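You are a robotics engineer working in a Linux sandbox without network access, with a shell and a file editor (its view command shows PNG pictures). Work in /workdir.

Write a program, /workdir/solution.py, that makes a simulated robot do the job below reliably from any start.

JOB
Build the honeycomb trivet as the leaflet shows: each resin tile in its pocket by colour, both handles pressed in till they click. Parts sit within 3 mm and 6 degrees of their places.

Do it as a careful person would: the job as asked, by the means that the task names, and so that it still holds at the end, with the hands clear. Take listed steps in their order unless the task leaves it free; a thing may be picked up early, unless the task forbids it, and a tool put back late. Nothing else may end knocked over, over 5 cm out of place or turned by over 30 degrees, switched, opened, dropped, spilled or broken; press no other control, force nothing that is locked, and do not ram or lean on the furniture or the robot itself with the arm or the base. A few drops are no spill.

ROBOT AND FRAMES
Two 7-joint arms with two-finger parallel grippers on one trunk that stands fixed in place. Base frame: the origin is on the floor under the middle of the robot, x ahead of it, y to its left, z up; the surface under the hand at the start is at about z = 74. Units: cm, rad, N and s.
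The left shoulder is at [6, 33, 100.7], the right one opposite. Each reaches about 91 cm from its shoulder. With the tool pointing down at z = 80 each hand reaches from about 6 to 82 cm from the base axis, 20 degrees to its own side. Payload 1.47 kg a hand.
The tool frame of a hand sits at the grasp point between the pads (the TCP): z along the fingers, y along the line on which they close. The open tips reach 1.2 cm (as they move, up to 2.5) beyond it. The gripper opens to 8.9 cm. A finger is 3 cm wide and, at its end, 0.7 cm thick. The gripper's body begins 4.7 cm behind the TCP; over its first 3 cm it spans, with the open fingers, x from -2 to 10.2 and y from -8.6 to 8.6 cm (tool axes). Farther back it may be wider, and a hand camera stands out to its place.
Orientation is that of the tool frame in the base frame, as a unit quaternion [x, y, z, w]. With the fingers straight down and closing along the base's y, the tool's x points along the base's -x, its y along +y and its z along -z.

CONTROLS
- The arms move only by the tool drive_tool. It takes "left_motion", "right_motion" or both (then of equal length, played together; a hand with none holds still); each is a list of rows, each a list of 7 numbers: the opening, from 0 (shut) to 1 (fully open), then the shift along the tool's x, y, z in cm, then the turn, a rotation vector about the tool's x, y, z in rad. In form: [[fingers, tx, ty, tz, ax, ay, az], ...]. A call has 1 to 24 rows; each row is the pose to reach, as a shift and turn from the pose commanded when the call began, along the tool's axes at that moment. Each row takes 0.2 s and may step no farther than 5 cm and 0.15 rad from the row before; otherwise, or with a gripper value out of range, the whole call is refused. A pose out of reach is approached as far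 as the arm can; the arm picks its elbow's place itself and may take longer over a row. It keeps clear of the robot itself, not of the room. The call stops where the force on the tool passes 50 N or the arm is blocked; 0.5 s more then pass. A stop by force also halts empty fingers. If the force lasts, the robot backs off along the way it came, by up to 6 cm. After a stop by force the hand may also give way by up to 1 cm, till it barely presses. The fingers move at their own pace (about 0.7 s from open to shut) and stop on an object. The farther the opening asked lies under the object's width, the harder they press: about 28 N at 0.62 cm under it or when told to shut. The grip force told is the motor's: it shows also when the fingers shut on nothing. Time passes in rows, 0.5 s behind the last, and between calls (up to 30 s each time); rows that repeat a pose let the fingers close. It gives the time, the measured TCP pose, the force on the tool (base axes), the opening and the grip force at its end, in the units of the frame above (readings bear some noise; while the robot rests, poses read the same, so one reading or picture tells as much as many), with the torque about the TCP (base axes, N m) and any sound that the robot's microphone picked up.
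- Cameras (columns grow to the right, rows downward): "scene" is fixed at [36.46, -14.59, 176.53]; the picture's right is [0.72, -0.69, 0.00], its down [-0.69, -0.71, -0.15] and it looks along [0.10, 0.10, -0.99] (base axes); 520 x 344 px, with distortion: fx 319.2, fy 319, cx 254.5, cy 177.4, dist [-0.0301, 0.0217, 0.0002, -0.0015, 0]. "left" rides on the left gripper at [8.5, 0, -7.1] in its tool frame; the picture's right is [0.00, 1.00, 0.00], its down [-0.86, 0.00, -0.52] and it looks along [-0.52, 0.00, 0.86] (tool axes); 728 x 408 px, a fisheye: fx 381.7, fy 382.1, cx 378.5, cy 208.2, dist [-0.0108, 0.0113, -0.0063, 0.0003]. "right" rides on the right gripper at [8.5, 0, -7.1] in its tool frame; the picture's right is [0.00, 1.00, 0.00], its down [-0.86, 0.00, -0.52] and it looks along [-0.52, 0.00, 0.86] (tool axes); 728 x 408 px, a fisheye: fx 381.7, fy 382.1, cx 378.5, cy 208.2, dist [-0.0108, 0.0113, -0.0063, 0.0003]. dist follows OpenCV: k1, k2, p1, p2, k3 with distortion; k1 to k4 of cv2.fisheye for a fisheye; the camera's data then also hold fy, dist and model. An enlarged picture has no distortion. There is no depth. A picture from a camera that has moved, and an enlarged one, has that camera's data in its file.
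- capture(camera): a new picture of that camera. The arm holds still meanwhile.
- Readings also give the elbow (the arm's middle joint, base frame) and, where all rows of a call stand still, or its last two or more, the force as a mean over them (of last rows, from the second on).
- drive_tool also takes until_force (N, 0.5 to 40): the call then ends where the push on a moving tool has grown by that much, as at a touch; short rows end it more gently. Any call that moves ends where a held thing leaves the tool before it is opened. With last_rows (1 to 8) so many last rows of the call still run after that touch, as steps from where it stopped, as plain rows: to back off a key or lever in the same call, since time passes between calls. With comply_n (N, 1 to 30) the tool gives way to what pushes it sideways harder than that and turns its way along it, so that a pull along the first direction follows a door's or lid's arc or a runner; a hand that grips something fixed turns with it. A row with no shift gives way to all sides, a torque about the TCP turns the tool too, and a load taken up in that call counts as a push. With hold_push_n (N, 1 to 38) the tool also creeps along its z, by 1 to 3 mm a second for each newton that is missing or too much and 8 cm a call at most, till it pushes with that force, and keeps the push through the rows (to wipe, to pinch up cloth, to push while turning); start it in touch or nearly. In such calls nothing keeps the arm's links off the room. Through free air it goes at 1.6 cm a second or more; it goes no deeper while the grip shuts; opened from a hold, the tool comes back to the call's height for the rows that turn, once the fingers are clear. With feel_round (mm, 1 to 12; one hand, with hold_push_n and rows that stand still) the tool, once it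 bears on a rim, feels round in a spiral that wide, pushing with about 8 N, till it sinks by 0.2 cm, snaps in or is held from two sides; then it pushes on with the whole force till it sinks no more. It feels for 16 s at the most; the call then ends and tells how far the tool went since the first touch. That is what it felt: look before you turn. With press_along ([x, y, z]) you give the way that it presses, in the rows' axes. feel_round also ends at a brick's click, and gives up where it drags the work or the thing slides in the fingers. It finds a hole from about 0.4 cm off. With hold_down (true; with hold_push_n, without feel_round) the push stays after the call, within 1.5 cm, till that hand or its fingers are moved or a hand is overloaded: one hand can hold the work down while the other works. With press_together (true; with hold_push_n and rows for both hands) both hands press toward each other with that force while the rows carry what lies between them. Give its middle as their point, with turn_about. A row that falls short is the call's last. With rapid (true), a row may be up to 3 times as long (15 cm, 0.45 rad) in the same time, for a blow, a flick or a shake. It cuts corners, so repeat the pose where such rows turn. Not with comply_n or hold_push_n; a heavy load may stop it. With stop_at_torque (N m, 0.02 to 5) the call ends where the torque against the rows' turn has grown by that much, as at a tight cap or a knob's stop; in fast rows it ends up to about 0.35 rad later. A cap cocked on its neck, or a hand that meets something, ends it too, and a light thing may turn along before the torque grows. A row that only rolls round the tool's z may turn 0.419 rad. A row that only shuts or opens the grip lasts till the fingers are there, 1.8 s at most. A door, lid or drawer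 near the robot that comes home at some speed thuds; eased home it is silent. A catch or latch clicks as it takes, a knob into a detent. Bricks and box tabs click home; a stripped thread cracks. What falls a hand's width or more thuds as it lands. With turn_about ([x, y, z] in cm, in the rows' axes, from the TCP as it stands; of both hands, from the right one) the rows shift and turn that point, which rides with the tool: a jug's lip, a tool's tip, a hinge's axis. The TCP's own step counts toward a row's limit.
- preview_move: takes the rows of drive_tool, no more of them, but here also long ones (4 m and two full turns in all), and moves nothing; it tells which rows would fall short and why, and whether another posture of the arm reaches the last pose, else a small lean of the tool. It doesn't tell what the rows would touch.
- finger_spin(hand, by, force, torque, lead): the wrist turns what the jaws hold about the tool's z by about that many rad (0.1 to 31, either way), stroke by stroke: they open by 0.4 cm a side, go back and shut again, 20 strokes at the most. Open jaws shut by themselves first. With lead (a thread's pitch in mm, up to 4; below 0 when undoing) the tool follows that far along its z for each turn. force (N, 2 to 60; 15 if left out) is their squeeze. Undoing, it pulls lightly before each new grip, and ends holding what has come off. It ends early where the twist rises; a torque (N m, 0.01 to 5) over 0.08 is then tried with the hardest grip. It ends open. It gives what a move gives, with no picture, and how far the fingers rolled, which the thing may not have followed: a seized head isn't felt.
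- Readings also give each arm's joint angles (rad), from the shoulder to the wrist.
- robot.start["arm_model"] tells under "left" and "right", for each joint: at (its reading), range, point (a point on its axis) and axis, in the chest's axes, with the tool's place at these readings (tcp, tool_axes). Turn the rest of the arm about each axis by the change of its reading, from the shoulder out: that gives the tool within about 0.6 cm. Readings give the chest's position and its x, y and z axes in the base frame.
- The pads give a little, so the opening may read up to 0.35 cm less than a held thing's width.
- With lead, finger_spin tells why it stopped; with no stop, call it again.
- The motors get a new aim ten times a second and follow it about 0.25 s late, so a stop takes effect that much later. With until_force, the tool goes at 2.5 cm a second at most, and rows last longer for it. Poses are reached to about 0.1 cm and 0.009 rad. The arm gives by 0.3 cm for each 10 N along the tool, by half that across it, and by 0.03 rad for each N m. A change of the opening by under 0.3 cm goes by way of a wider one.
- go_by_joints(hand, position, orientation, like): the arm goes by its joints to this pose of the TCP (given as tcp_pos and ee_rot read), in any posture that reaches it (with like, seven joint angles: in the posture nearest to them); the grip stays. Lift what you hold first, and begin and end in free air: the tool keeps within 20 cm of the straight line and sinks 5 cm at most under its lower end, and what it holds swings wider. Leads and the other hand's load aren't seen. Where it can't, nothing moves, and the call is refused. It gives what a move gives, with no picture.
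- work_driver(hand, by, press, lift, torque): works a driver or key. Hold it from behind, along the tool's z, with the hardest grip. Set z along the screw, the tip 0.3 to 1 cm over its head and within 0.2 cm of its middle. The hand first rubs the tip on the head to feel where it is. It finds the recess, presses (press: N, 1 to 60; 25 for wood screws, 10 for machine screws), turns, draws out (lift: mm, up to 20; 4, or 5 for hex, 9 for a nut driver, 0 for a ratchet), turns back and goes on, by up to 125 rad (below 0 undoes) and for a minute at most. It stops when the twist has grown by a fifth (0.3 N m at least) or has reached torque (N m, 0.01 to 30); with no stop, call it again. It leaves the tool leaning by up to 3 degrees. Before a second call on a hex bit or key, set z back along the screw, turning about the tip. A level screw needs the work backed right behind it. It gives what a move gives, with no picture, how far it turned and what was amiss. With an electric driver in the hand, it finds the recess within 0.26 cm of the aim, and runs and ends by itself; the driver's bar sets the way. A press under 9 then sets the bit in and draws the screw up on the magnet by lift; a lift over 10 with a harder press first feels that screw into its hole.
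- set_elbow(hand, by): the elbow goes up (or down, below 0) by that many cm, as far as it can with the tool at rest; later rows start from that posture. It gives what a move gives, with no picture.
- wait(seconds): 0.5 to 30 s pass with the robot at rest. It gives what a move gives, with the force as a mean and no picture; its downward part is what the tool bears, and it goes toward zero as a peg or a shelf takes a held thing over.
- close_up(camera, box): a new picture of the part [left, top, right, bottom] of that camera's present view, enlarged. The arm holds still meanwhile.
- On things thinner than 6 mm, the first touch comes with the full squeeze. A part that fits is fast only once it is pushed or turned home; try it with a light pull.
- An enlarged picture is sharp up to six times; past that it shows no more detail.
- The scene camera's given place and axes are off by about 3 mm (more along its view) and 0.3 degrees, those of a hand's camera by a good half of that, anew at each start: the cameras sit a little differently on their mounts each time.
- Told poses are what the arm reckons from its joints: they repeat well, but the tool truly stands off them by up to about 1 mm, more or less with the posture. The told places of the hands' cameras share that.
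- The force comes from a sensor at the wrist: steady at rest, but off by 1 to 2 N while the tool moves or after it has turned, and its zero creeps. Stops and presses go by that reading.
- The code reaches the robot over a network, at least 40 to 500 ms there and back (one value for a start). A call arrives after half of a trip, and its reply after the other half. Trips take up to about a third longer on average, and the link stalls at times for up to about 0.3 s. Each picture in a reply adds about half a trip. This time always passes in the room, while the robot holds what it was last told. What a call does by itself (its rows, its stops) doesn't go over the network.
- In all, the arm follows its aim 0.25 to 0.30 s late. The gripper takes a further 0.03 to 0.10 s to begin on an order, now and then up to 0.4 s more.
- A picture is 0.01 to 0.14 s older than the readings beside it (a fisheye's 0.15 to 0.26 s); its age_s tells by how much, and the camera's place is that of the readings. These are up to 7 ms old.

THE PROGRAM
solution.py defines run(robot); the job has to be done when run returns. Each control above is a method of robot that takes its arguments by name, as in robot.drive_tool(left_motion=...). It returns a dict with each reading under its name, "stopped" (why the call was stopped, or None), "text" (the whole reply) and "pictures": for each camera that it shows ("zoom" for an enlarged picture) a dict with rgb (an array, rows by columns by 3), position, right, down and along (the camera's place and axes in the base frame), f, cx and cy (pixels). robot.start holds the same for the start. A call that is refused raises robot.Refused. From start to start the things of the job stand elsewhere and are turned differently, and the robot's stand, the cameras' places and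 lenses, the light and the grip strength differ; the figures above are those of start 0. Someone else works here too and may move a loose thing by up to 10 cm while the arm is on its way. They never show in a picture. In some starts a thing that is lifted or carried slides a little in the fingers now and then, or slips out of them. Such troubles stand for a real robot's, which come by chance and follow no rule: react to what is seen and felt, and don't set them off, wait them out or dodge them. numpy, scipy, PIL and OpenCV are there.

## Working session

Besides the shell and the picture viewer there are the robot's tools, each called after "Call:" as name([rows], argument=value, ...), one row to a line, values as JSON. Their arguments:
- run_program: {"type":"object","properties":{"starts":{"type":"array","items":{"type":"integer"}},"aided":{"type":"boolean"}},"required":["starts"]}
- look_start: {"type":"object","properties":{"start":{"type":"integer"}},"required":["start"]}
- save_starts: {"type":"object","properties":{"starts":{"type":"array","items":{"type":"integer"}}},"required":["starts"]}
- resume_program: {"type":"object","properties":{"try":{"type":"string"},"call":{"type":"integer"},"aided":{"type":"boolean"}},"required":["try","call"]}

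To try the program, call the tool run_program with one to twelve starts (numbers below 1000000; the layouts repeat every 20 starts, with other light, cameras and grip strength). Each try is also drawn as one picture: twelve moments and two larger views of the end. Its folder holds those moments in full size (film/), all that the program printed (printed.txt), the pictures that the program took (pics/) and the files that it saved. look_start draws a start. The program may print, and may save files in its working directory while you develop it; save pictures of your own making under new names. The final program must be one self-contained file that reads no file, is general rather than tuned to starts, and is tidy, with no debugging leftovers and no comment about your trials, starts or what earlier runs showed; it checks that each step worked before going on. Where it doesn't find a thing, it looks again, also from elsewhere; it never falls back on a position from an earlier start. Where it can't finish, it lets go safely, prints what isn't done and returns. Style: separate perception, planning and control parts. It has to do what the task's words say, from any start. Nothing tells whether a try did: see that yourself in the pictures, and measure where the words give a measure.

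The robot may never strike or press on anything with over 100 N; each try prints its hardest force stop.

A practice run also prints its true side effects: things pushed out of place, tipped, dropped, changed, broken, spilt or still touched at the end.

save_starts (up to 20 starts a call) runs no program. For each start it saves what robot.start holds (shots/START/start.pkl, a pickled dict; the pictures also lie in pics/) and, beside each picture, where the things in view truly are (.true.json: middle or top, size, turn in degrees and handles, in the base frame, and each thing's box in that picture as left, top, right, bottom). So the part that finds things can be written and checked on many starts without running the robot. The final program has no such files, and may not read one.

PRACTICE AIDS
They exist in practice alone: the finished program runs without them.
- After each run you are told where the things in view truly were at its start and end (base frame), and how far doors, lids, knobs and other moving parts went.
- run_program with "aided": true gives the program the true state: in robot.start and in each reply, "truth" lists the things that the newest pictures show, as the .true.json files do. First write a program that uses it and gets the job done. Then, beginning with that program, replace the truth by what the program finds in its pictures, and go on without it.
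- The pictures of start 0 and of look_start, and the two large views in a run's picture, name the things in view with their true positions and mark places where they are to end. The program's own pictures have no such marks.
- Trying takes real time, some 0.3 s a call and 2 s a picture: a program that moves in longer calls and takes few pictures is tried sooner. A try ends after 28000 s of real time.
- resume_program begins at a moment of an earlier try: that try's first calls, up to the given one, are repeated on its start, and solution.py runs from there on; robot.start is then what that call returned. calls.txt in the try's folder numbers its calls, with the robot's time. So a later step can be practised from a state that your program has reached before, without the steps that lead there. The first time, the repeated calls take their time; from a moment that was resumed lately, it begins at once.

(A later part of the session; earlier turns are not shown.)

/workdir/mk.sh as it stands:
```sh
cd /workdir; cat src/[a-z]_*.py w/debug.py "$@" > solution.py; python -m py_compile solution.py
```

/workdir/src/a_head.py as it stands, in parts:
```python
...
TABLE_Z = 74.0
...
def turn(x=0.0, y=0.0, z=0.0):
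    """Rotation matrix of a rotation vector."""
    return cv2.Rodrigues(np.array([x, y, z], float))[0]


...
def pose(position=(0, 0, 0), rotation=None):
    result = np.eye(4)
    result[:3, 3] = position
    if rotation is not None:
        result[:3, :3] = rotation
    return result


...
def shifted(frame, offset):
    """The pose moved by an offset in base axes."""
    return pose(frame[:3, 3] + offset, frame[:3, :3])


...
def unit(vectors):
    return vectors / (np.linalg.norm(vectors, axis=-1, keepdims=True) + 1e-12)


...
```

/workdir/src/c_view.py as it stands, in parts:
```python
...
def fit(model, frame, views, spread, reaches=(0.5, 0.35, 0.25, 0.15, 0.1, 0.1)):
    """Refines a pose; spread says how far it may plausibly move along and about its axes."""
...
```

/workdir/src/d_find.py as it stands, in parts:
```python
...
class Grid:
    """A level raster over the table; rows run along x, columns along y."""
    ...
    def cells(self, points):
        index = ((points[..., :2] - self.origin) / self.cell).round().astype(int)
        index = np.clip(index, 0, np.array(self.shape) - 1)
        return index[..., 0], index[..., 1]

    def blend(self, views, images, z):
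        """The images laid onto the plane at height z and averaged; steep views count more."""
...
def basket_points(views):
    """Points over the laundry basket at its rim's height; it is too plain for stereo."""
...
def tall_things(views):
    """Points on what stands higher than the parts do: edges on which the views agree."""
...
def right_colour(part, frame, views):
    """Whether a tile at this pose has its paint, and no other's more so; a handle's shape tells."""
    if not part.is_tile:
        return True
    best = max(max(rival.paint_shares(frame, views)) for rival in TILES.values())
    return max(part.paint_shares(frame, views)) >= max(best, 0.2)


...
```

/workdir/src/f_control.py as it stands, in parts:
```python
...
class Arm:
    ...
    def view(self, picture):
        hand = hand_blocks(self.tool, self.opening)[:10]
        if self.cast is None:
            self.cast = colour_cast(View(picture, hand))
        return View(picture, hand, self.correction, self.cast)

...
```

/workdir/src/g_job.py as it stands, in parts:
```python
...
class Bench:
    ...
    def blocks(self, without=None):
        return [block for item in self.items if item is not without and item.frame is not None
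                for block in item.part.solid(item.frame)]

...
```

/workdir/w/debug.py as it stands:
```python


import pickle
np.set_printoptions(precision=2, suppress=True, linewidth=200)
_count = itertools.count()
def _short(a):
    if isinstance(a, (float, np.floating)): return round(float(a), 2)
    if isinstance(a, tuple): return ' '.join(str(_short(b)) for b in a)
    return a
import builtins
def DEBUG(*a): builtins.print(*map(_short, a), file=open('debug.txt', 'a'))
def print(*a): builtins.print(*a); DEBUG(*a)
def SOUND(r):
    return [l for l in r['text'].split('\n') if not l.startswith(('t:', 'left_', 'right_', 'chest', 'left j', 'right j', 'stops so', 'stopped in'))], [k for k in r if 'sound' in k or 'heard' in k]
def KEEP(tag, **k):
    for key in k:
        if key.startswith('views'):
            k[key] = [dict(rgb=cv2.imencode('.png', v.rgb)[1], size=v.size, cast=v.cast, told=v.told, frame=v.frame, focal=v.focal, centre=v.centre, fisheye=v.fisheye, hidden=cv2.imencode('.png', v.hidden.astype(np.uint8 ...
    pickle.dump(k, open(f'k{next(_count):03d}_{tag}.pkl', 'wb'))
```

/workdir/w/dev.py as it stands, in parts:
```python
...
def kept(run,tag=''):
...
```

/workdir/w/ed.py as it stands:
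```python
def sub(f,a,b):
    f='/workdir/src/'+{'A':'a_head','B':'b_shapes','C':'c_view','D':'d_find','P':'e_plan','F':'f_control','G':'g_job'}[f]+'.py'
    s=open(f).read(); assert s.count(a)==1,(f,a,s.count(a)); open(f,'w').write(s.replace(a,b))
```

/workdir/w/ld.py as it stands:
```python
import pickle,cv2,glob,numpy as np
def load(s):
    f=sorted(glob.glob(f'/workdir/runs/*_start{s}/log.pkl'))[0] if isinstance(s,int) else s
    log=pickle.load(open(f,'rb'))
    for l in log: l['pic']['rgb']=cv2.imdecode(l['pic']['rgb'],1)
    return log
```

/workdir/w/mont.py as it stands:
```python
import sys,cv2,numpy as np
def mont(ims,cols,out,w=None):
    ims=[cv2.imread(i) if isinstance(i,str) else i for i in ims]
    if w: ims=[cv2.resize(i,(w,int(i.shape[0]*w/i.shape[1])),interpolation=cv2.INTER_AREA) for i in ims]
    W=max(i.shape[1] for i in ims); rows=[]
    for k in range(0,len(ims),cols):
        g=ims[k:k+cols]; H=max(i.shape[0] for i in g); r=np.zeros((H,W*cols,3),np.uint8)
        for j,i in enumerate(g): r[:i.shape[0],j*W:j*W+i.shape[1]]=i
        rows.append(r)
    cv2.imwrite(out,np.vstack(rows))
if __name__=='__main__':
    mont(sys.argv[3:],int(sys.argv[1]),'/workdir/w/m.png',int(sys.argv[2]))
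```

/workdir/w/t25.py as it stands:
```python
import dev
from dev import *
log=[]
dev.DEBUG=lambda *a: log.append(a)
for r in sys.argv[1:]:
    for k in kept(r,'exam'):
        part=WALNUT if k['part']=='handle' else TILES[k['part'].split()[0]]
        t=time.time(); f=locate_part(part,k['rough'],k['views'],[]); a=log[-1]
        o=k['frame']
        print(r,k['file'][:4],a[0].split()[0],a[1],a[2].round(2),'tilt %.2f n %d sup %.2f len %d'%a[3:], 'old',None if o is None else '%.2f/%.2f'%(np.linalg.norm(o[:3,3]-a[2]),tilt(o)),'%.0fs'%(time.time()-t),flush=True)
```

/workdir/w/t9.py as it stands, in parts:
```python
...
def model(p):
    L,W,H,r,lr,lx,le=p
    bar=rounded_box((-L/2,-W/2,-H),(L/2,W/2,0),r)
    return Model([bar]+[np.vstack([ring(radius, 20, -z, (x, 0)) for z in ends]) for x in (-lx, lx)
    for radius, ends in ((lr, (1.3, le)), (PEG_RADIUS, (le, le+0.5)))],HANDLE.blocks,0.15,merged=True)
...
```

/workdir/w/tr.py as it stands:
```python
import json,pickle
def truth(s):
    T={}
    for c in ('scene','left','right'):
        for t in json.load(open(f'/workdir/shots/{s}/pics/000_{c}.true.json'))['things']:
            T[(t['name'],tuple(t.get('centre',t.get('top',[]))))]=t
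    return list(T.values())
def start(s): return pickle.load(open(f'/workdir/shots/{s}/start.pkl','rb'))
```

```bash
cd /workdir/w; cat > x1.py <<'EOF'
from ed import sub
sub('D','''def choose_fit(part, fits, views, taken):''','''def fits_round(part, frame, views):
    """Fits from a pose that is rolled a little and moved along the line of sight."""
    middle = np.mean(part.model.blocks[0], 0)
    sight = unit(np.mean([view.frame[:3, 3] for view in views], 0) - frame[:3, 3])
    for roll, step in itertools.product((-0.3, 0, 0.3), (-0.4, 0, 0.4)):
        seed = shifted(frame @ pose(middle, turn(x=roll)) @ pose(-middle), sight * step)
        yield fit(part.model, seed, views, LOOSE, (0.35, 0.25, 0.15, 0.1, 0.1))


def choose_fit(part, fits, views, taken):''')
sub('D','''yield fit(part.model, frame, views, (1, 1, 1, 0.3, 0.3, 0.3))''','''yield fit(part.model, frame, views, LOOSE)''')
sub('D','''LEVEL = (1, 1, 0.05, 3e-4, 3e-4, 0.1)     # spread of a pose that lies flat on the table
STEADY = (0.3, 0.3, 0.15, 1e-3, 1e-3, 0.03)    # and of one that was measured before
''','''LOOSE = (1, 1, 1, 0.3, 0.3, 0.3)                # spread of a pose that may lie anyhow,
LEVEL = (1, 1, 0.05, 3e-4, 3e-4, 0.1)           # of one that lies flat on the table,
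STEADY = (0.3, 0.3, 0.15, 1e-3, 1e-3, 0.03)     # and of one that was measured before
''')
sub('D','''        best = choose_fit(part, fits, views, taken)
    found = best.support > (0.6 if part.is_tile else 0.7) and right_colour(part, best.frame, views)
''','''        leaders = sorted(fits, key=lambda found: found.support * (found.length > 30))[-3:]
        for leader in leaders + [choose_fit(part, fits, views, taken)]:
            fits += fits_round(part, leader.frame, views)
        best = choose_fit(part, fits, views, taken)
    found = best.support > 0.6 and right_colour(part, best.frame, views)
''')
EOF
python x1.py; (OMP_NUM_THREADS=1 timeout 570 python t25.py 017_start401 017_start406 014_start212 > a.out 2>&1 &) ; OMP_NUM_THREADS=1 timeout 570 python t25.py 017_start410 017_start418 017_start417 > b.out 2>&1; sleep 5; awk '{ if ($0 !~ /sup (0.9|1.0)/) print }' a.out b.out
```

```text
017_start401 k034 handle True [ 62.76 -32.73  77.25] tilt 0.57 n 100 sup 0.66 len 45 old 2.79/0.25 10s
017_start401 k036 handle True [ 62.73 -33.72  73.94] tilt 3.09 n 100 sup 0.88 len 45 old 0.96/3.11 10s
017_start401 k037 handle True [ 62.76 -33.9   74.69] tilt 2.07 n 142 sup 0.81 len 60 old 0.03/2.03 14s
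017_start401 k039 handle True [ 62.78 -34.05  74.75] tilt 1.63 n 22 sup 0.86 len 59 old 0.00/1.63 2s
017_start401 k046 handle True [62.32  1.68 77.13] tilt 2.97 n 142 sup 0.86 len 45 old None 14s
017_start401 k049 handle True [43.27 -5.78 79.85] tilt 0.00 n 22 sup 0.84 len 46 old 0.34/0.05 2s
017_start401 k057 handle True [38.74 15.97 74.87] tilt 2.81 n 142 sup 0.89 len 44 old 0.90/1.37 15s
017_start406 k004 handle True [69.7  23.31 78.33] tilt 0.14 n 22 sup 0.89 len 43 old 0.00/0.14 2s
017_start406 k007 green True [46.14 12.23 76.05] tilt 0.00 n 17 sup 0.89 len 67 old 0.00/0.00 2s
017_start406 k034 handle False [76.16 -7.83 78.13] tilt 0.04 n 142 sup 0.32 len 42 old None 12s
017_start406 k038 handle False [ 86.98 -15.99  78.18] tilt 2.52 n 142 sup 0.48 len 36 old None 13s
017_start406 k039 handle True [69.53 23.3  78.35] tilt 0.23 n 142 sup 0.85 len 46 old 1.50/0.19 15s
017_start406 k045 handle False [67.62 25.14 77.02] tilt 2.69 n 58 sup 0.20 len 50 old None 6s
017_start406 k048 handle True [53.72 -4.93 79.88] tilt 0.01 n 22 sup 0.87 len 45 old 0.01/0.00 2s
017_start406 k049 handle False [ 86.38 -15.89  79.18] tilt 0.62 n 142 sup 0.49 len 36 old None 13s
017_start406 k050 handle False [73.62 29.64 75.75] tilt 2.87 n 58 sup 0.29 len 51 old None 6s
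017_start406 k051 handle False [87.29 -1.97 76.69] tilt 2.35 n 142 sup 0.38 len 31 old None 13s
017_start406 k054 handle True [53.74 -4.95 79.87] tilt 0.00 n 22 sup 0.89 len 44 old 0.00/0.00 2s
017_start406 k055 handle False [ 86.65 -17.19  79.05] tilt 0.14 n 142 sup 0.52 len 32 old None 15s
017_start406 k056 handle False [ 87.7  -16.95  79.02] tilt 0.00 n 100 sup 0.34 len 42 old None 10s
017_start406 k057 handle False [88.63 -4.7  76.39] tilt 2.75 n 142 sup 0.44 len 46 old None 14s
017_start406 k061 handle False [ 85.19 -16.46  79.8 ] tilt 1.50 n 142 sup 0.51 len 47 old None 12s
017_start406 k062 handle False [72.89 29.65 75.88] tilt 2.96 n 58 sup 0.32 len 51 old None 6s
017_start406 k063 handle False [ 86.61 -15.48  76.47] tilt 2.78 n 142 sup 0.40 len 41 old None 12s
017_start406 k067 handle False [85.11 -7.57 78.89] tilt 0.00 n 142 sup 0.47 len 43 old None 13s
017_start406 k068 handle False [ 87.43 -16.69  79.44] tilt 0.00 n 100 sup 0.34 len 42 old None 10s
017_start410 k007 green True [38.15 15.6  76.07] tilt 0.01 n 17 sup 0.89 len 67 old 0.00/0.01 2s
017_start410 k039 handle True [31.25  5.41 76.92] tilt 1.53 n 22 sup 0.89 len 61 old 0.00/1.53 2s
017_start410 k048 handle True [31.23  5.42 76.97] tilt 1.53 n 22 sup 0.89 len 62 old 0.00/1.53 2s
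017_start410 k074 handle True [66.81 -5.34 73.98] tilt 3.14 n 142 sup 0.83 len 36 old None 13s
017_start410 k078 handle True [66.54 -4.01 74.79] tilt 1.57 n 22 sup 0.85 len 61 old 0.00/1.57 2s
017_start418 k003 orange True [60.77 32.24 76.92] tilt 0.00 n 17 sup 0.89 len 67 old 0.01/0.00 2s
017_start418 k006 yellow True [67.39 23.22 76.95] tilt 0.00 n 17 sup 0.89 len 67 old 0.00/0.00 2s
017_start418 k007 green True [46.93 22.45 75.96] tilt 0.00 n 17 sup 0.86 len 67 old 0.01/0.01 2s
017_start418 k016 yellow True [64.65  4.05 77.88] tilt 0.00 n 75 sup 0.75 len 67 old 0.13/0.12 5s
017_start418 k021 yellow True [64.57  3.96 77.88] tilt 0.12 n 75 sup 0.72 len 67 old 0.01/0.13 5s
017_start418 k027 yellow True [64.58  4.11 77.95] tilt 0.06 n 75 sup 0.72 len 67 old 0.00/0.06 5s
017_start418 k031 yellow True [64.58  4.15 77.85] tilt 0.00 n 75 sup 0.71 len 67 old 0.16/0.12 5s
017_start418 k037 yellow True [64.62  4.23 77.89] tilt 0.00 n 75 sup 0.82 len 67 old 0.01/0.00 5s
017_start418 k041 yellow True [64.76  4.2  77.96] tilt 0.07 n 75 sup 0.75 len 67 old 0.01/0.07 5s
017_start418 k045 orange True [69.77  6.54 77.87] tilt 0.00 n 75 sup 0.75 len 67 old 0.04/0.08 5s
017_start418 k049 orange True [69.73  6.55 77.91] tilt 0.00 n 17 sup 0.82 len 67 old 0.09/0.00 2s
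017_start418 k053 orange True [69.58  6.54 77.87] tilt 0.03 n 75 sup 0.75 len 67 old 0.00/0.03 5s
017_start418 k057 orange True [69.63  6.49 77.91] tilt 0.04 n 75 sup 0.76 len 67 old 0.01/0.05 5s
017_start418 k066 blue True [69.23  0.91 78.29] tilt 0.12 n 75 sup 0.77 len 67 old 0.31/0.24 5s
017_start418 k067 blue True [69.1   0.8  78.33] tilt 0.17 n 17 sup 0.88 len 67 old 0.03/0.13 2s
017_start418 k072 blue True [69.13  0.8  77.89] tilt 0.04 n 75 sup 0.70 len 67 old 0.01/0.04 5s
017_start418 k076 blue True [69.21  0.92 77.86] tilt 0.02 n 75 sup 0.77 len 67 old 0.00/0.02 5s
017_start418 k080 blue True [69.21  0.94 77.87] tilt 0.00 n 17 sup 0.84 len 67 old 0.00/0.00 2s
017_start418 k084 blue True [69.17  0.84 77.91] tilt 0.04 n 75 sup 0.72 len 67 old 0.01/0.04 5s
017_start418 k088 blue True [69.28  0.96 77.89] tilt 0.02 n 75 sup 0.71 len 67 old 0.02/0.00 5s
017_start418 k101 green True [65.19  9.64 77.83] tilt 0.06 n 75 sup 0.74 len 67 old 0.01/0.06 5s
017_start418 k105 handle True [ 71.53 -19.8   75.74] tilt 1.89 n 142 sup 0.87 len 61 old None 14s
017_start418 k116 handle True [68.94  9.2  78.53] tilt 1.51 n 142 sup 0.88 len 54 old None 13s
017_start418 k120 handle True [68.95  9.21 78.47] tilt 1.52 n 22 sup 0.87 len 56 old 0.00/1.52 2s
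017_start417 k004 handle True [61.85 22.19 79.08] tilt 0.00 n 22 sup 0.89 len 44 old 0.00/0.00 2s
017_start417 k042 handle True [52.76 -3.65 77.44] tilt 1.57 n 22 sup 0.81 len 60 old 0.02/1.59 2s
017_start417 k056 handle True [56.08 13.47 75.71] tilt 1.58 n 142 sup 0.77 len 56 old None 15s
017_start417 k059 handle True [56.07 13.48 75.73] tilt 1.59 n 142 sup 0.74 len 58 old 0.00/1.59 16s
017_start417 k061 handle True [57.48 11.4  75.74] tilt 1.58 n 100 sup 0.80 len 54 old None 10s
017_start417 k064 handle True [57.47 11.39 75.71] tilt 1.58 n 22 sup 0.87 len 59 old 0.01/1.58 2s
```

```bash
cd /workdir; sh mk.sh; grep -c INJECT solution.py; df -h . | tail -1; du -sh runs
```

```text
0
/dev/vda        252G  7.5G   74G  10% /
6.1G	runs
```

Call:
run_program(starts=[502,507,511,512,518,510,513,506])

```text
start 502: the program ran to its end; ended at 797 s after 505 calls; force stops 0; side effects: none; picture: runs/018_start502/film.png
truly, at the start (base frame, cm): trivet base middle [59.0, -6.0, 75.3], turned -90.0 degrees; red resin tile middle [72.0, 14.2, 75.9], turned 151.0 degrees; blue resin tile middle [60.7, -24.9, 75.9], turned -18.0 degrees; orange resin tile middle [41.7, 25.7, 75.0], turned -11.0 degrees; green resin tile middle [54.2, 11.1, 75.9], turned -102.0 degrees; black resin tile middle [71.2, -25.8, 75.9], turned -107.0 degrees; purple resin tile middle [39.1, -26.3, 75.0], turned -133.0 degrees; yellow resin tile middle [63.1, 18.1, 75.9], turned -159.0 degrees; walnut handle middle [65.8, 27.6, 75.0], turned 62.0 degrees; walnut handle middle [67.0, -34.7, 77.1], turned -90.0 degrees; four-tile board middle [62.3, 17.5, 74.9], turned -90.0 degrees; three-tile board middle [62.5, -30.2, 74.9], turned -90.0 degrees; orange t-shirt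 middle [65.3, 38.3, 77.1], its own corners (two of the hem, then the upper outer ends) [[62.0, 37.3, 74.7], [64.9, 36.8, 74.1], [71.7, 30.0, 74.1], [62.9, 48.2, 74.2]], the middle of its top edge [70.0, 41.0, 74.2], 21% lying open
truly, at the end (base frame, cm): trivet base middle [59.0, -6.0, 75.3], turned -90.0 degrees; red resin tile middle [59.0, -11.5, 76.9], turned 90.0 degrees; blue resin tile middle [63.8, -8.7, 76.9], turned -30.0 degrees; orange resin tile middle [63.8, -3.3, 76.9], turned -90.0 degrees; green resin tile middle [59.0, -0.5, 76.9], turned -90.0 degrees; black resin tile middle [54.3, -3.3, 76.9], turned -90.0 degrees; purple resin tile middle [54.3, -8.7, 76.9], turned -90.0 degrees; yellow resin tile middle [59.0, -6.0, 76.9], turned -150.0 degrees; walnut handle middle [59.0, 4.7, 77.9], turned -90.0 degrees; walnut handle middle [59.0, -16.7, 77.9], turned -90.0 degrees; jig jaw middle [54.2, 56.7, 74.6], turned 90.0 degrees; jig jaw middle [62.5, 57.4, 74.6], turned -90.0 degrees; orange t-shirt middle [65.3, 38.3, 77.1], its own corners (two of the hem, then the upper outer ends) [[62.0, 37.3, 74.7], [64.9, 36.8, 74.1], [71.7, 30.0, 74.1], [62.9, 48.2, 74.2]], the middle of its top edge [70.0, 41.0, 74.2], 21% lying open; pink polishing cloth middle [69.8, -50.3, 76.5], its own corners [[72.7, -60.2, 74.6], [64.0, -56.1, 74.7], [64.3, -41.0, 75.1], [72.2, -44.2, 74.5]], 29% lying open; clamp knob middle [70.0, 57.0, 75.0], turned 90.0 degrees; laundry basket middle [74.1, -50.6, 79.0], turned -90.0 degrees
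Setback: something is in the way beside the handle.
Setback: no hand gets at the handle.
The trivet is built.

start 507: the program ran to its end; ended at 677 s after 403 calls; force stops 0; side effects: none; picture: runs/018_start507/film.png
truly, at the start (base frame, cm): trivet base middle [52.2, -3.1, 75.3], turned 0.0 degrees; red resin tile middle [65.7, 17.0, 75.9], turned -94.0 degrees; blue resin tile middle [57.3, -20.2, 75.9], turned -76.0 degrees; orange resin tile middle [46.9, 33.0, 75.5], turned 36.0 degrees; green resin tile middle [42.5, 18.0, 75.5], turned -3.0 degrees; black resin tile middle [67.3, -23.7, 75.9], turned 14.0 degrees; purple resin tile middle [46.0, -24.0, 75.9], turned 159.0 degrees; yellow resin tile middle [57.1, 19.0, 75.9], turned -6.0 degrees; walnut handle middle [65.6, 23.2, 75.7], turned -72.0 degrees; walnut handle middle [61.8, -29.0, 77.1], turned -90.0 degrees; three-tile board middle [57.3, -24.5, 74.9], turned -90.0 degrees; four-tile board middle [57.4, 21.9, 74.9], turned -94.0 degrees; pink polishing cloth middle [64.7, -45.2, 76.5], its own corners [[67.6, -55.1, 74.7], [58.9, -51.0, 74.7], [59.2, -35.9, 75.1], [67.1, -39.1, 74.5]], 30% lying open; laundry basket middle [69.0, -45.5, 79.0], turned -90.0 degrees; blue polishing cloth middle [73.6, -45.5, 76.4], its own corners [[75.3, -40.0, 74.5], [68.4, -36.6, 74.5], [69.3, -52.5, 74.5], [79.1, -55.1, 74.7]], 31% lying open; orange t-shirt middle [60.3, 43.3, 77.1], its own corners (two of the hem, then the upper outer ends) [[57.0, 42.3, 74.7], [59.9, 41.8, 74.1], [66.5, 34.9, 74.1], [57.9, 53.2, 74.2]], the middle of its top edge [65.0, 46.0, 74.2], 21% lying open
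truly, at the end (base frame, cm): trivet base middle [52.2, -3.1, 75.3], turned 0.0 degrees; red resin tile middle [57.8, -3.1, 76.9], turned -60.0 degrees; blue resin tile middle [54.9, 1.7, 76.9], turned 0.0 degrees; orange resin tile middle [49.5, 1.6, 76.9], turned 60.0 degrees; green resin tile middle [46.7, -3.1, 76.9], turned 0.0 degrees; black resin tile middle [49.5, -7.9, 76.9], turned 0.0 degrees; purple resin tile middle [54.9, -7.8, 76.9], turned -60.0 degrees; yellow resin tile middle [52.2, -3.1, 76.9], turned 0.0 degrees; walnut handle middle [62.9, -3.1, 77.9], turned 0.0 degrees; walnut handle middle [41.5, -3.1, 77.9], turned 180.0 degrees; orange t-shirt middle [60.3, 43.3, 77.1], its own corners (two of the hem, then the upper outer ends) [[57.0, 42.3, 74.7], [59.9, 41.8, 74.1], [66.5, 34.9, 74.1], [57.9, 53.2, 74.2]], the middle of its top edge [65.0, 46.0, 74.2], 21% lying open; pink polishing cloth middle [64.7, -45.2, 76.5], its own corners [[67.6, -55.1, 74.7], [58.9, -51.0, 74.7], [59.2, -35.9, 75.1], [67.1, -39.1, 74.5]], 30% lying open; clamp knob middle [65.0, 62.0, 75.0], turned 90.0 degrees; laundry basket middle [69.0, -45.5, 79.0], turned -90.0 degrees; blue polishing cloth middle [73.6, -45.5, 76.4], its own corners [[75.3, -40.0, 74.5], [68.4, -36.6, 74.5], [69.3, -52.5, 74.5], [79.1, -55.1, 74.7]], 31% lying open
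The trivet is built.

start 511: the program ran to its end; ended at 712 s after 407 calls; force stops 0; side effects: none; picture: runs/018_start511/film.png
truly, at the start (base frame, cm): trivet base middle [54.3, -6.6, 75.3], turned -88.0 degrees; red resin tile middle [73.7, 21.3, 75.0], turned -135.0 degrees; blue resin tile middle [57.3, -25.2, 75.9], turned -76.0 degrees; orange resin tile middle [44.3, 28.8, 75.0], turned 133.0 degrees; green resin tile middle [44.2, 15.0, 75.7], turned 135.0 degrees; black resin tile middle [68.4, -28.6, 75.9], turned -176.0 degrees; purple resin tile middle [49.5, -26.8, 75.9], turned 83.0 degrees; yellow resin tile middle [57.3, 13.2, 75.9], turned -79.0 degrees; walnut handle middle [61.2, 27.9, 75.3], turned -125.0 degrees; walnut handle middle [61.8, -34.0, 77.1], turned -90.0 degrees; four-tile board middle [57.3, 17.5, 74.9], turned -90.0 degrees; three-tile board middle [57.3, -29.5, 74.9], turned -90.0 degrees; orange t-shirt middle [60.3, 38.3, 77.1], its own corners (two of the hem, then the upper outer ends) [[57.0, 37.3, 74.7], [59.9, 36.8, 74.1], [66.6, 30.0, 74.1], [57.9, 48.2, 74.2]], the middle of its top edge [65.0, 41.0, 74.2], 21% lying open; trivet leaflet middle [82.6, -13.9, 87.3], turned -91.0 degrees
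truly, at the end (base frame, cm): trivet base middle [54.3, -6.6, 75.3], turned -88.0 degrees; red resin tile middle [54.5, -12.1, 76.9], turned -88.0 degrees; blue resin tile middle [59.2, -9.2, 76.9], turned -88.0 degrees; orange resin tile middle [59.0, -3.7, 76.9], turned -88.0 degrees; green resin tile middle [54.1, -1.1, 76.9], turned 152.0 degrees; black resin tile middle [49.4, -4.0, 76.9], turned -89.0 degrees; purple resin tile middle [49.7, -9.5, 76.9], turned 152.0 degrees; yellow resin tile middle [54.3, -6.6, 76.9], turned -89.0 degrees; walnut handle middle [53.9, 4.1, 77.9], turned -88.0 degrees; walnut handle middle [54.7, -17.3, 77.9], turned -88.0 degrees; jig jaw middle [49.2, 56.6, 74.6], turned 90.0 degrees; jig jaw middle [57.5, 57.4, 74.6], turned -90.0 degrees; pink polishing cloth middle [64.7, -50.2, 76.5], its own corners [[67.6, -60.1, 74.7], [58.9, -56.0, 74.7], [59.2, -40.9, 75.1], [67.1, -44.1, 74.5]], 30% lying open; orange t-shirt middle [60.3, 38.3, 77.1], its own corners (two of the hem, then the upper outer ends) [[57.0, 37.3, 74.7], [59.9, 36.8, 74.1], [66.6, 30.0, 74.1], [57.9, 48.2, 74.2]], the middle of its top edge [65.0, 41.0, 74.2], 21% lying open; clamp knob middle [65.0, 57.0, 75.0], turned 90.0 degrees; laundry basket middle [69.0, -50.5, 79.0], turned -90.0 degrees
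The trivet is built.

start 512: the program ran to its end; ended at 739 s after 406 calls; force stops 0; side effects: none; picture: runs/018_start512/film.png
truly, at the start (base frame, cm): trivet base middle [54.0, 4.0, 75.3], turned -90.0 degrees; red resin tile middle [66.0, 23.2, 75.9], turned -90.0 degrees; blue resin tile middle [57.3, -15.2, 75.9], turned -76.0 degrees; orange resin tile middle [48.5, 34.3, 75.9], turned 96.0 degrees; green resin tile middle [37.4, 18.5, 75.0], turned 127.0 degrees; black resin tile middle [65.2, -13.6, 75.9], turned -153.0 degrees; purple resin tile middle [37.0, -3.0, 75.0], turned -52.0 degrees; yellow resin tile middle [58.4, 22.9, 75.9], turned -27.0 degrees; walnut handle middle [61.4, 37.9, 75.2], turned 56.0 degrees; walnut handle middle [61.8, -24.0, 77.1], turned -90.0 degrees; four-tile board middle [57.3, 27.5, 74.9], turned -90.0 degrees; orange t-shirt middle [60.3, 48.3, 77.1], its own corners (two of the hem, then the upper outer ends) [[57.0, 47.3, 74.7], [59.9, 46.8, 74.1], [66.5, 39.9, 74.1], [57.9, 58.2, 74.2]], the middle of its top edge [65.0, 51.0, 74.2], 21% lying open; three-tile board middle [57.3, -19.5, 74.9], turned -90.0 degrees; pink polishing cloth middle [64.7, -40.2, 76.5], its own corners [[67.6, -50.1, 74.7], [58.9, -46.0, 74.7], [59.2, -30.9, 75.1], [67.1, -34.1, 74.5]], 30% lying open; jig jaw middle [57.5, 67.4, 74.6], turned -90.0 degrees; trivet leaflet middle [82.3, -5.4, 87.3], turned -88.0 degrees
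truly, at the end (base frame, cm): trivet base middle [54.0, 4.0, 75.3], turned -90.0 degrees; red resin tile middle [54.0, -1.5, 76.9], turned -150.0 degrees; blue resin tile middle [58.8, 1.3, 76.9], turned -90.0 degrees; orange resin tile middle [58.8, 6.8, 76.9], turned 150.0 degrees; green resin tile middle [54.0, 9.5, 76.9], turned 149.0 degrees; black resin tile middle [49.3, 6.8, 76.9], turned -150.0 degrees; purple resin tile middle [49.3, 1.2, 76.9], turned 30.0 degrees; yellow resin tile middle [54.0, 4.0, 76.9], turned -30.0 degrees; walnut handle middle [54.0, 14.7, 77.9], turned -90.0 degrees; walnut handle middle [54.0, -6.7, 77.9], turned -90.0 degrees; orange t-shirt middle [60.3, 48.3, 77.1], its own corners (two of the hem, then the upper outer ends) [[57.0, 47.3, 74.7], [59.9, 46.8, 74.1], [66.5, 39.9, 74.1], [57.9, 58.2, 74.2]], the middle of its top edge [65.0, 51.0, 74.2], 21% lying open; jig jaw middle [49.2, 66.6, 74.6], turned 90.0 degrees; jig jaw middle [57.5, 67.4, 74.6], turned -90.0 degrees; pink polishing cloth middle [64.7, -40.2, 76.5], its own corners [[67.6, -50.1, 74.7], [58.9, -46.0, 74.7], [59.2, -30.9, 75.1], [67.1, -34.1, 74.5]], 30% lying open; clamp knob middle [65.0, 67.0, 75.0], turned 90.0 degrees; laundry basket middle [69.0, -40.5, 79.0], turned -90.0 degrees
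Setback: the yellow tile isn't where it was.
The trivet is built.

start 518: the program ran to its end; ended at 1174 s after 519 calls; force stops 0; side effects: none; picture: runs/018_start518/film.png
truly, at the start (base frame, cm): trivet base middle [64.5, 4.1, 75.3], turned -95.0 degrees; red resin tile middle [75.4, 25.0, 75.9], turned -59.0 degrees; blue resin tile middle [67.7, -15.1, 75.9], turned -78.0 degrees; orange resin tile middle [60.7, 32.2, 75.9], turned 74.0 degrees; green resin tile middle [46.8, 22.4, 75.0], turned -115.0 degrees; black resin tile middle [76.4, -15.3, 75.9], turned -109.0 degrees; purple resin tile middle [55.5, -20.0, 75.9], turned 167.0 degrees; yellow resin tile middle [67.3, 23.2, 75.9], turned -79.0 degrees; walnut handle middle [71.8, 32.0, 77.1], turned -90.0 degrees; walnut handle middle [72.0, -24.0, 77.1], turned -92.0 degrees; three-tile board middle [67.6, -19.4, 74.9], turned -92.0 degrees; four-tile board middle [67.3, 27.5, 74.9], turned -90.0 degrees
truly, at the end (base frame, cm): trivet base middle [64.5, 4.1, 75.3], turned -95.0 degrees; red resin tile middle [64.1, -1.4, 76.9], turned -155.0 degrees; blue resin tile middle [69.0, 0.9, 76.9], turned -95.0 degrees; orange resin tile middle [69.6, 6.4, 76.9], turned 145.0 degrees; green resin tile middle [65.0, 9.5, 76.9], turned -95.0 degrees; black resin tile middle [60.0, 7.2, 76.9], turned 25.0 degrees; purple resin tile middle [59.5, 1.8, 76.9], turned -155.0 degrees; yellow resin tile middle [64.6, 4.1, 76.9], turned -95.0 degrees; walnut handle middle [65.5, 14.8, 77.9], turned 85.0 degrees; walnut handle middle [63.6, -6.5, 77.9], turned -95.0 degrees; jig jaw middle [59.2, 66.7, 74.6], turned 90.0 degrees; orange t-shirt middle [70.3, 48.3,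 77.1], its own corners (two of the hem, then the upper outer ends) [[67.0, 47.3, 74.7], [69.9, 46.8, 74.1], [76.5, 39.9, 74.1], [67.9, 58.2, 74.2]], the middle of its top edge [75.0, 51.0, 74.2], 21% lying open
Setback: the yellow tile isn't where it was.
Setback: stopped in row 7 (left hand): the held thing left the tool.
Setback: stopped in row 6 (left hand): the held thing left the tool.
Setback: stopped in row 18 (right hand): the held thing left the tool.
Setback: stopped in row 5 (right hand): the held thing left the tool.
The trivet is built.

start 510: the program ran to its end; ended at 649 s after 385 calls; force stops 0; side effects: none; picture: runs/018_start510/film.png
truly, at the start (base frame, cm): trivet base middle [43.6, -2.0, 75.3], turned 166.0 degrees; red resin tile middle [66.0, 18.2, 75.9], turned -90.0 degrees; blue resin tile middle [57.2, -20.2, 75.9], turned -73.0 degrees; orange resin tile middle [44.3, 31.5, 75.6], turned 134.0 degrees; green resin tile middle [38.1, 15.6, 75.0], turned -99.0 degrees; black resin tile middle [65.9, -19.8, 75.9], turned -104.0 degrees; purple resin tile middle [45.4, -24.4, 75.9], turned 27.0 degrees; yellow resin tile middle [58.4, 22.0, 75.9], turned -96.0 degrees; walnut handle middle [61.8, 27.0, 77.1], turned -90.0 degrees; walnut handle middle [61.2, -26.0, 76.8], turned 97.0 degrees; three-tile board middle [57.4, -24.5, 74.9], turned -87.0 degrees; four-tile board middle [57.3, 22.5, 74.9], turned -90.0 degrees; orange t-shirt middle [60.3, 43.3, 77.1], its own corners (two of the hem, then the upper outer ends) [[57.0, 42.3, 74.7], [59.9, 41.8, 74.1], [66.5, 34.9, 74.1], [57.9, 53.2, 74.2]], the middle of its top edge [65.0, 46.0, 74.2], 21% lying open; pink polishing cloth middle [64.7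, -45.2, 76.5], its own corners [[67.6, -55.1, 74.7], [58.9, -51.0, 74.7], [59.2, -35.9, 75.1], [67.1, -39.1, 74.5]], 30% lying open; laundry basket middle [69.0, -45.5, 79.0], turned -90.0 degrees
truly, at the end (base frame, cm): trivet base middle [43.6, -2.0, 75.3], turned 166.0 degrees; red resin tile middle [38.3, -0.6, 76.9], turned -74.0 degrees; blue resin tile middle [39.8, -5.9, 76.9], turned -14.0 degrees; orange resin tile middle [45.0, -7.3, 76.9], turned -134.0 degrees; green resin tile middle [48.9, -3.3, 76.9], turned -74.0 degrees; black resin tile middle [47.5, 2.0, 76.9], turned -14.0 degrees; purple resin tile middle [42.1, 3.4, 76.9], turned 165.0 degrees; yellow resin tile middle [43.6, -2.1, 76.9], turned -75.0 degrees; walnut handle middle [33.2, 0.7, 77.9], turned -14.0 degrees; walnut handle middle [53.9, -4.6, 77.9], turned 166.0 degrees; orange t-shirt middle [60.3, 43.3, 77.1], its own corners (two of the hem, then the upper outer ends) [[57.0, 42.3, 74.7], [59.9, 41.8, 74.1], [66.5, 34.9, 74.1], [57.9, 53.2, 74.2]], the middle of its top edge [65.0, 46.0, 74.2], 21% lying open; pink polishing cloth middle [64.7, -45.2, 76.5], its own corners [[67.6, -55.1, 74.7], [58.9, -51.0, 74.7], [59.2, -35.9, 75.1], [67.1, -39.1, 74.5]], 30% lying open; laundry basket middle [69.0, -45.5, 79.0], turned -90.0 degrees; blue polishing cloth middle [73.6, -45.5, 76.4], its own corners [[75.3, -40.0, 74.5], [68.4, -36.6, 74.5], [69.3, -52.5, 74.5], [79.1, -55.1, 74.7]], 31% lying open
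The trivet is built.

start 513: the program ran to its end; ended at 658 s after 389 calls; force stops 0; side effects: none; picture: runs/018_start513/film.png
truly, at the start (base frame, cm): trivet base middle [58.3, 1.1, 75.3], turned 12.0 degrees; red resin tile middle [71.0, 18.2, 75.9], turned -90.0 degrees; blue resin tile middle [62.3, -22.1, 75.9], turned 36.0 degrees; orange resin tile middle [55.1, 28.8, 75.9], turned 154.0 degrees; green resin tile middle [54.5, 19.5, 75.9], turned 5.0 degrees; black resin tile middle [77.2, -30.9, 75.5], turned 89.0 degrees; purple resin tile middle [49.9, -25.7, 75.9], turned 66.0 degrees; yellow resin tile middle [62.3, 18.2, 75.9], turned -79.0 degrees; walnut handle middle [66.8, 27.0, 77.1], turned -90.0 degrees; walnut handle middle [66.8, -29.0, 77.1], turned -90.0 degrees; three-tile board middle [62.3, -24.5, 74.9], turned -90.0 degrees; pink polishing cloth middle [69.7, -45.2, 76.5], its own corners [[72.6, -55.1, 74.7], [63.9, -51.0, 74.7], [64.2, -35.9, 75.1], [72.1, -39.1, 74.5]], 30% lying open; four-tile board middle [62.3, 22.5, 74.9], turned -90.0 degrees; laundry basket middle [74.0, -45.5, 79.0], turned -90.0 degrees; blue polishing cloth middle [78.6, -45.5, 76.4], its own corners [[80.3, -40.0, 74.5], [73.4, -36.6, 74.5], [74.3, -52.5, 74.5], [84.1, -55.1, 74.7]], 31% lying open
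truly, at the end (base frame, cm): trivet base middle [58.3, 1.1, 75.3], turned 12.0 degrees; red resin tile middle [63.7, 2.3, 76.9], turned -48.0 degrees; blue resin tile middle [60.0, 6.4, 76.9], turned 132.0 degrees; orange resin tile middle [54.6, 5.1, 76.9], turned 132.0 degrees; green resin tile middle [52.9, -0.1, 76.9], turned 132.0 degrees; black resin tile middle [56.7, -4.2, 76.9], turned -168.0 degrees; purple resin tile middle [62.1, -2.9, 76.9], turned 72.0 degrees; yellow resin tile middle [58.3, 1.1, 76.9], turned -107.0 degrees; walnut handle middle [68.8, 3.4, 77.9], turned -167.0 degrees; walnut handle middle [47.8, -1.2, 77.9], turned -168.0 degrees; orange t-shirt middle [65.3, 43.3, 77.1], its own corners (two of the hem, then the upper outer ends) [[62.0, 42.3, 74.7], [64.9, 41.8, 74.1], [71.5, 34.9, 74.1], [62.9, 53.2, 74.2]], the middle of its top edge [70.0, 46.0, 74.2], 21% lying open; pink polishing cloth middle [69.7, -45.2, 76.5], its own corners [[72.6, -55.1, 74.7], [63.9, -51.0, 74.7], [64.2, -35.9, 75.1], [72.1, -39.1, 74.5]], 30% lying open; laundry basket middle [74.0, -45.5, 79.0], turned -90.0 degrees
Setback: the yellow tile isn't where it was.
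The trivet is built.

start 506: the program ran to its end; ended at 788 s after 386 calls; force stops 0; side effects: none; picture: runs/018_start506/film.png
truly, at the start (base frame, cm): trivet base middle [64.5, -5.0, 75.3], turned -1.0 degrees; red resin tile middle [77.3, 12.8, 75.9], turned -123.0 degrees; blue resin tile middle [67.7, -26.9, 75.9], turned 78.0 degrees; orange resin tile middle [51.1, 28.7, 75.0], turned -17.0 degrees; green resin tile middle [46.1, 12.2, 75.0], turned 99.0 degrees; black resin tile middle [76.2, -24.9, 75.9], turned -105.0 degrees; purple resin tile middle [58.8, -20.9, 75.7], turned -77.0 degrees; yellow resin tile middle [67.3, 13.2, 75.9], turned -79.0 degrees; walnut handle middle [69.7, 23.0, 76.4], turned -177.0 degrees; walnut handle middle [72.3, -33.8, 77.1], turned -88.0 degrees; four-tile board middle [67.3, 17.5, 74.9], turned -90.0 degrees
truly, at the end (base frame, cm): trivet base middle [64.5, -5.0, 75.3], turned -1.0 degrees; red resin tile middle [69.9, -5.2, 76.9], turned -121.0 degrees; blue resin tile middle [67.3, -0.2, 76.9], turned 179.0 degrees; orange resin tile middle [61.8, -0.3, 76.9], turned -1.0 degrees; green resin tile middle [59.0, -5.0, 76.9], turned 119.0 degrees; black resin tile middle [61.7, -9.8, 76.9], turned -61.0 degrees; purple resin tile middle [67.2, -9.8, 76.9], turned -121.0 degrees; yellow resin tile middle [64.5, -5.0, 76.9], turned -61.0 degrees; walnut handle middle [53.8, -4.9, 77.9], turned 179.0 degrees; walnut handle middle [75.2, -5.2, 77.9], turned -1.0 degrees; orange t-shirt middle [70.3, 38.3, 77.1], its own corners (two of the hem, then the upper outer ends) [[67.0, 37.3, 74.7], [69.9, 36.8, 74.1], [76.5, 29.9, 74.1], [67.9, 48.2, 74.2]], the middle of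 its top edge [75.0, 41.0, 74.2], 21% lying open; pink polishing cloth middle [74.8, -50.4, 76.5], its own corners [[77.7, -60.2, 74.6], [69.0, -56.2, 74.7], [69.1, -41.1, 75.1], [77.1, -44.3, 74.5]], 30% lying open
The trivet is built.
```

```bash
cd /workdir/runs; grep -n "" 018_start502/debug.txt | sed -n '1,14p;70,140p' | cut -c1-150; echo; grep -v "^ base\|^  at" 018_start518/debug.txt | cut -c1-150 | sed -n 12,120p
```

```text
1:base True [58.96 -5.97 76.6 ] -90.02
2:base True [59.08 -5.92 76.6 ] -90.0
3:handle True [65.9  29.54 75.09] 1.49 22 0.8 63
4:yellow tile True [63.19 18.21 76.92] 0.0 17 0.96 67
5:red tile True [72.07 14.31 76.96] 0.0 17 0.94 67
6:green tile True [54.28 11.19 76.95] 0.0 17 0.94 67
7:blue tile True [ 60.65 -24.86  76.94] 0.0 17 0.99 67
8:black tile True [ 71.15 -25.81  76.94] 0.0 17 0.96 67
9:purple tile True [ 39.1  -26.24  76.04] 0.0 17 0.94 67
10:handle True [ 67.01 -34.62  79.03] 0.0 22 0.99 46
11: base [ 0.06 -0.12  0.02] 0.97 425
12:orange tile True [41.81 25.82 76.02] 0.0 17 0.97 67
13:> yellow tile left lean 0.0 0.0 0.31
14: pre [-0.04  0.05 -0.    0.   -0.   -0.  ] 0.99 32
70: base [ 0.01  0.03 -0.01] 1.0 187
71: press [-0.02 -0.05  0.07 -0.    0.   -0.  ] [0. 0. 0. 0. 0. 0.]
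72:> handle left lean 0.34 0.0 0.29
73: pre [-0.01  0.22  0.01 -0.   -0.    0.  ] 0.77 22
74: grip 1.41 [0.03 0.04 0.03]
75: held [ 0.1   0.04 -0.05 -0.03 -0.01 -0.01] 0.95 14
76: pre [ 0.08  0.13  0.05  0.   -0.01  0.  ] 1.0 16
77: grip 1.6 [-0.    0.01  0.06]
78: held [ 0.04  0.   -0.    0.   -0.   -0.  ] 1.0 4
79: base [ 0.1  -0.08  0.01] 0.96 81
80:  ~ drive_tool snap stopped in row 9 (right hand): the force on the tool changed by as much as was asked; the commanded pose now lies on the row's 
81: touch [-0.01 -0.    0.01  0.01 -0.   -0.  ]
82: base [-0.04 -0.04 -0.01] 1.0 162
83:> handle right lean 0.66 0.0 1.71
84: pre [ 0.06  0.02 -0.06 -0.   -0.   -0.  ] 1.0 23
85: snag [ 0.84 -0.05 -1.   -0.   -0.    0.  ]
86:Setback: something is in the way beside the handle.
87:handle True [ 67.02 -34.64  79.02] 0.01 22 0.98 46
88:Setback: no hand gets at the handle.
89: base [ 0.   -0.   -0.01] 1.0 162
90:handle True [ 67.01 -34.62  79.06] 0.0 22 0.97 46
91:> handle right lean 0.0 0.0 0.72
92: pre [ 0.02  0.04 -0.06 -0.   -0.   -0.  ] 1.0 20
93: grip 1.6 [ 0.   -0.    0.01]
94: held [ 0.01 -0.05  0.04 -0.   -0.   -0.  ] 1.0 7
95: base [-0.01  0.03  0.03] 0.99 70
96:  ~ drive_tool snap stopped in row 9 (right hand): the force on the tool changed by as much as was asked; the commanded pose now lies on the row's 
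97: touch [-0.01  0.04 -0.    0.   -0.    0.  ]
98: base [ 0.01 -0.01 -0.02] 1.0 130
99:The trivet is built.

> yellow tile left lean 0.01 0.0 0.31
 pre [-0.05  0.01  0.01  0.    0.   -0.01] 0.08 32
Setback: the yellow tile isn't where it was.
yellow tile True [59.15 23.46 76.94] 0.0 75 0.81 71
yellow tile True [59.15 23.47 76.93] 0.01 17 0.89 67
> yellow tile left lean 0.01 0.0 0.31
 pre [-0.07  0.02  0.    0.   -0.   -0.  ] 0.96 32
 grip 4.81 [ 0.05  0.01 -0.01]
 held [-0.01 -0.04  0.03  0.   -0.    0.  ] 0.97 18
 in [-0.01 -0.03 -0.06  0.    0.   -0.  ] 0.0
 press [-0.01 -0.05  0.08 -0.01 -0.   -0.  ] [0. 0. 0. 0. 0. 0.]
> orange tile left lean 0.15 0.0 0.46
 pre [-0.05  0.01 -0.06  0.   -0.   -0.  ] 1.0 32
 grip 4.81 [ 0.02  0.02 -0.03]
 held [-0.09  0.01  0.01 -0.   -0.01  0.  ] 0.97 19
 in [ 0.05  0.01 -0.05 -0.    0.    0.  ] 0.0
 press [ 0.   -0.01  0.02  0.    0.    0.  ] [0. 0. 0. 0. 0. 0.]
> blue tile left lean 0.54 0.0 0.88
 pre [-0.12  0.02 -0.05  0.   -0.   -0.  ] 0.85 33
 grip 4.81 [ 0.09 -0.04  0.  ]
 held [ 0.04  0.25 -0.3  -0.08 -0.01  0.  ] 0.92 20
 in [ 0.26 -0.01 -0.45 -0.01 -0.    0.  ] 0.0
 press [ 0.03 -0.03  0.03  0.    0.   -0.  ] [0. 0. 0. 0. 0. 0.]
> red tile left lean 0.15 0.0 0.51
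 pre [-0.13  0.07 -0.03  0.   -0.    0.  ] 0.97 32
 grip 4.81 [ 0.05 -0.03  0.02]
 held [0.04 0.09 0.05 0.   0.   0.  ] 1.0 18
 in [ 0.01 -0.02 -0.04  0.    0.   -0.  ] 0.0
 press [-0.03 -0.02  0.1  -0.    0.   -0.  ] [0. 0. 0. 0. 0. 0.]
> purple tile right lean 0.0 0.0 0.31
 pre [-0.03  0.02 -0.08 -0.   -0.   -0.  ] 0.99 32
 grip 4.81 [ 0.03  0.01 -0.  ]
 held [-0.06 -0.02 -0.01  0.    0.    0.  ] 0.98 17
 in [ 0.03 -0.05 -0.04 -0.   -0.   -0.01] 0.0
 press [-0.05 -0.03  0.16  0.    0.   -0.  ] [0. 0. 0. 0. 0. 0.]
> black tile right lean 0.3 0.0 0.62
 pre [-0.01  0.   -0.08 -0.   -0.   -0.  ] 0.95 32
 grip 4.81 [-0.04 -0.    0.05]
 held [-0.03  0.09 -0.05 -0.    0.   -0.  ] 0.92 19
 in [-0.02 -0.01  0.02 -0.   -0.   -0.  ] 0.0
 press [-0.14 -0.07  0.09  0.   -0.   -0.  ] [0. 0. 0. 0. 0. 0.]
> green tile left lean 0.0 0.63 2.65
 pre [ 0.01  0.06 -0.05  0.   -0.    0.  ] 0.92 32
 grip 4.81 [ 0.02 -0.03 -0.03]
  ~ drive_tool None stopped in row 7 (left hand): the held thing left the tool; the commanded pose is now the measured one
Setback: stopped in row 7 (left hand): the held thing left the tool.
green tile True [62.64 12.72 78.6 ] 0.0 17 0.88 67
> green tile left lean 0.0 0.63 2.65
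 pre [-0.07  0.1  -0.01 -0.   -0.    0.  ] 0.94 32
 grip 4.81 [ 0.    0.01 -0.01]
 held [-0.12 -0.02  0.04  0.    0.    0.01] 0.98 19
 in [-0.01  0.   -0.57  0.    0.   -0.  ] 0.6
 press [-0.04 -0.05  0.07 -0.   -0.    0.  ] [0. 0. 0. 0. 0. 0.]
> handle right lean 0.0 0.0 0.36
 pre [ 0.03  0.03 -0.   -0.   -0.   -0.  ] 1.0 20
 grip 1.6 [-0.08 -0.02  0.02]
 held [-0.02  0.02  0.03  0.   -0.   -0.  ] 1.0 8
  ~ drive_tool snap stopped in row 9 (right hand): the force on the tool changed by as much as was asked; the commanded pose now lies on the row's lin
 touch [-0.    0.03 -0.03 -0.   -0.    0.  ]
> handle left lean 0.0 0.0 0.0
 pre [ 0.06  0.06 -0.12 -0.   -0.    0.  ] 1.0 20
 grip 1.6 [ 0.   -0.08  0.  ]
  ~ drive_tool None stopped in row 6 (left hand): the held thing left the tool; the commanded pose is now the measured one
Setback: stopped in row 6 (left hand): the held thing left the tool.
handle True [68.19 18.16 74.46] 3.02 100 0.75 45
handle True [68.19 18.19 74.1 ] 3.13 100 0.75 48
> handle left lean 0.66 0.0 0.5
 pre [ 0.03 -0.07  0.06  0.    0.    0.  ] 0.92 15
 grip 1.41 [-0.05  0.02 -0.01]
handle True [42.17  0.57 74.9 ] 1.58 22 0.91 60
> handle right lean 0.43 0.0 0.0
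 pre [ 0.06 -0.05  0.06 -0.    0.   -0.  ] 1.0 22
 grip 1.41 [-0.03  0.03  0.07]
  ~ drive_tool None stopped in row 18 (right hand): the held thing left the tool; the commanded pose is now the measured one
Setback: stopped in row 18 (right hand): the held thing left the tool.
handle True [40.48  1.28 74.84] 1.62 142 0.82 64
handle True [40.43  1.35 75.  ] 1.51 22 0.81 64
> handle right lean 0.36 0.0 0.0
 pre [-0.13 -0.13  0.05  0.   -0.   -0.01] 0.71 25
 grip 1.41 [-0.    0.03 -0.01]
  ~ drive_tool None stopped in row 5 (right hand): the held thing left the tool; the commanded pose is now the measured one
Setback: stopped in row 5 (right hand): the held thing left the tool.
handle True [39.21  0.7  74.55] 1.71 142 0.71 63
> handle left lean 0.56 0.0 0.0
 pre [ 0.    0.03 -0.04 -0.    0.   -0.03] 0.72 20
 grip 1.41 [-0.05 -0.04 -0.08]
 held [-0.    0.56 -0.02 -0.18 -0.03  0.02] 0.86 14
 pre [-0.11  0.2   0.07 -0.01 -0.01  0.06] 0.9 13
 grip 1.6 [0.04 0.02 0.02]
 held [ 0.04  0.06  0.02 -0.   -0.   -0.01] 1.0 6
 touch [-0.46  0.05 -1.03  0.   -0.   -0.  ]
  ~ drive_tool snap stopped in row 3 (right hand): it sank and bears again, or is held from two sides; the commanded pose is now the measured one
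 in [-0.09  0.02 -0.37  0.   -0.01 -0.  ]
The trivet is built.
```

```bash
cd /workdir/runs/018_start502; ls | head -100 | tr '\n' ' '; ls film; grep -n "until_force" calls.txt | tail -8 | cut -c1-200; cd /workdir/w; cat > t30.py <<'EOF'
from dev import *
r=sys.argv[1]
ims=[]
for k in kept(r,'survey'):
    V=k['views']; print(k['file'],V[0].frame[:3,3])
    b=basket_points(V); t=tall_things(V)
    g=Grid((16,104),(-70,74),0.2)
    im=np.dstack([g.blend(V,[v.rgb[...,c].astype(np.float32) for v in V],TABLE_Z+1) for c in (2,1,0)]).clip(0,255).astype(np.uint8).copy()
    im[g.cells(b)]=(im[g.cells(b)]*0.7+np.array([0,255,0])*0.3).astype(np.uint8)
    for p in t:
        c=g.cells(p); cv2.circle(im,(int(c[1]),int(c[0])),1,(0,int(255-(p[2]-80)*18),255),-1)
    ims.append(im[::-1,::-1])
cv2.imwrite('m.png',np.vstack(ims))
EOF
OMP_NUM_THREADS=2 python t30.py 018_start502
```

```text
calls.txt debug.txt film film.png k000_survey.pkl k001_cal.pkl k002_cal.pkl k003_exam.pkl k004_exam.pkl k005_exam.pkl k006_exam.pkl k007_exam.pkl k008_exam.pkl k009_exam.pkl k010_exam.pkl k011_survey.pkl k012_check.pkl k013_exam.pkl k014_pre.pkl k015_held.pkl k016_check.pkl k017_pre.pkl k018_held.pkl k019_check.pkl k020_pre.pkl k021_held.pkl k022_check.pkl k023_pre.pkl k024_held.pkl k025_held.pkl k026_check.pkl k027_pre.pkl k028_held.pkl k029_check.pkl k030_pre.pkl k031_held.pkl k032_check.pkl k033_pre.pkl k034_held.pkl k035_check.pkl k036_pre.pkl k037_held.pkl k038_pre.pkl k039_held.pkl k040_check.pkl k041_pre.pkl k042_exam.pkl k043_survey.pkl k044_check.pkl k045_exam.pkl k046_pre.pkl k047_held.pkl k048_check.pkl pics printed.txt solution.py 00_0s.png
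01_25s.png
02_70s.png
03_94s.png
04_154s.png
05_192s.png
06_266s.png
07_333s.png
08_461s.png
09_572s.png
10_746s.png
11_797s.png
k000_survey.pkl [ 46.68  33.7  116.03]
k011_survey.pkl [ 39.36   44.151 116.573]
k043_survey.pkl [ 46.697  33.672 115.781]
```

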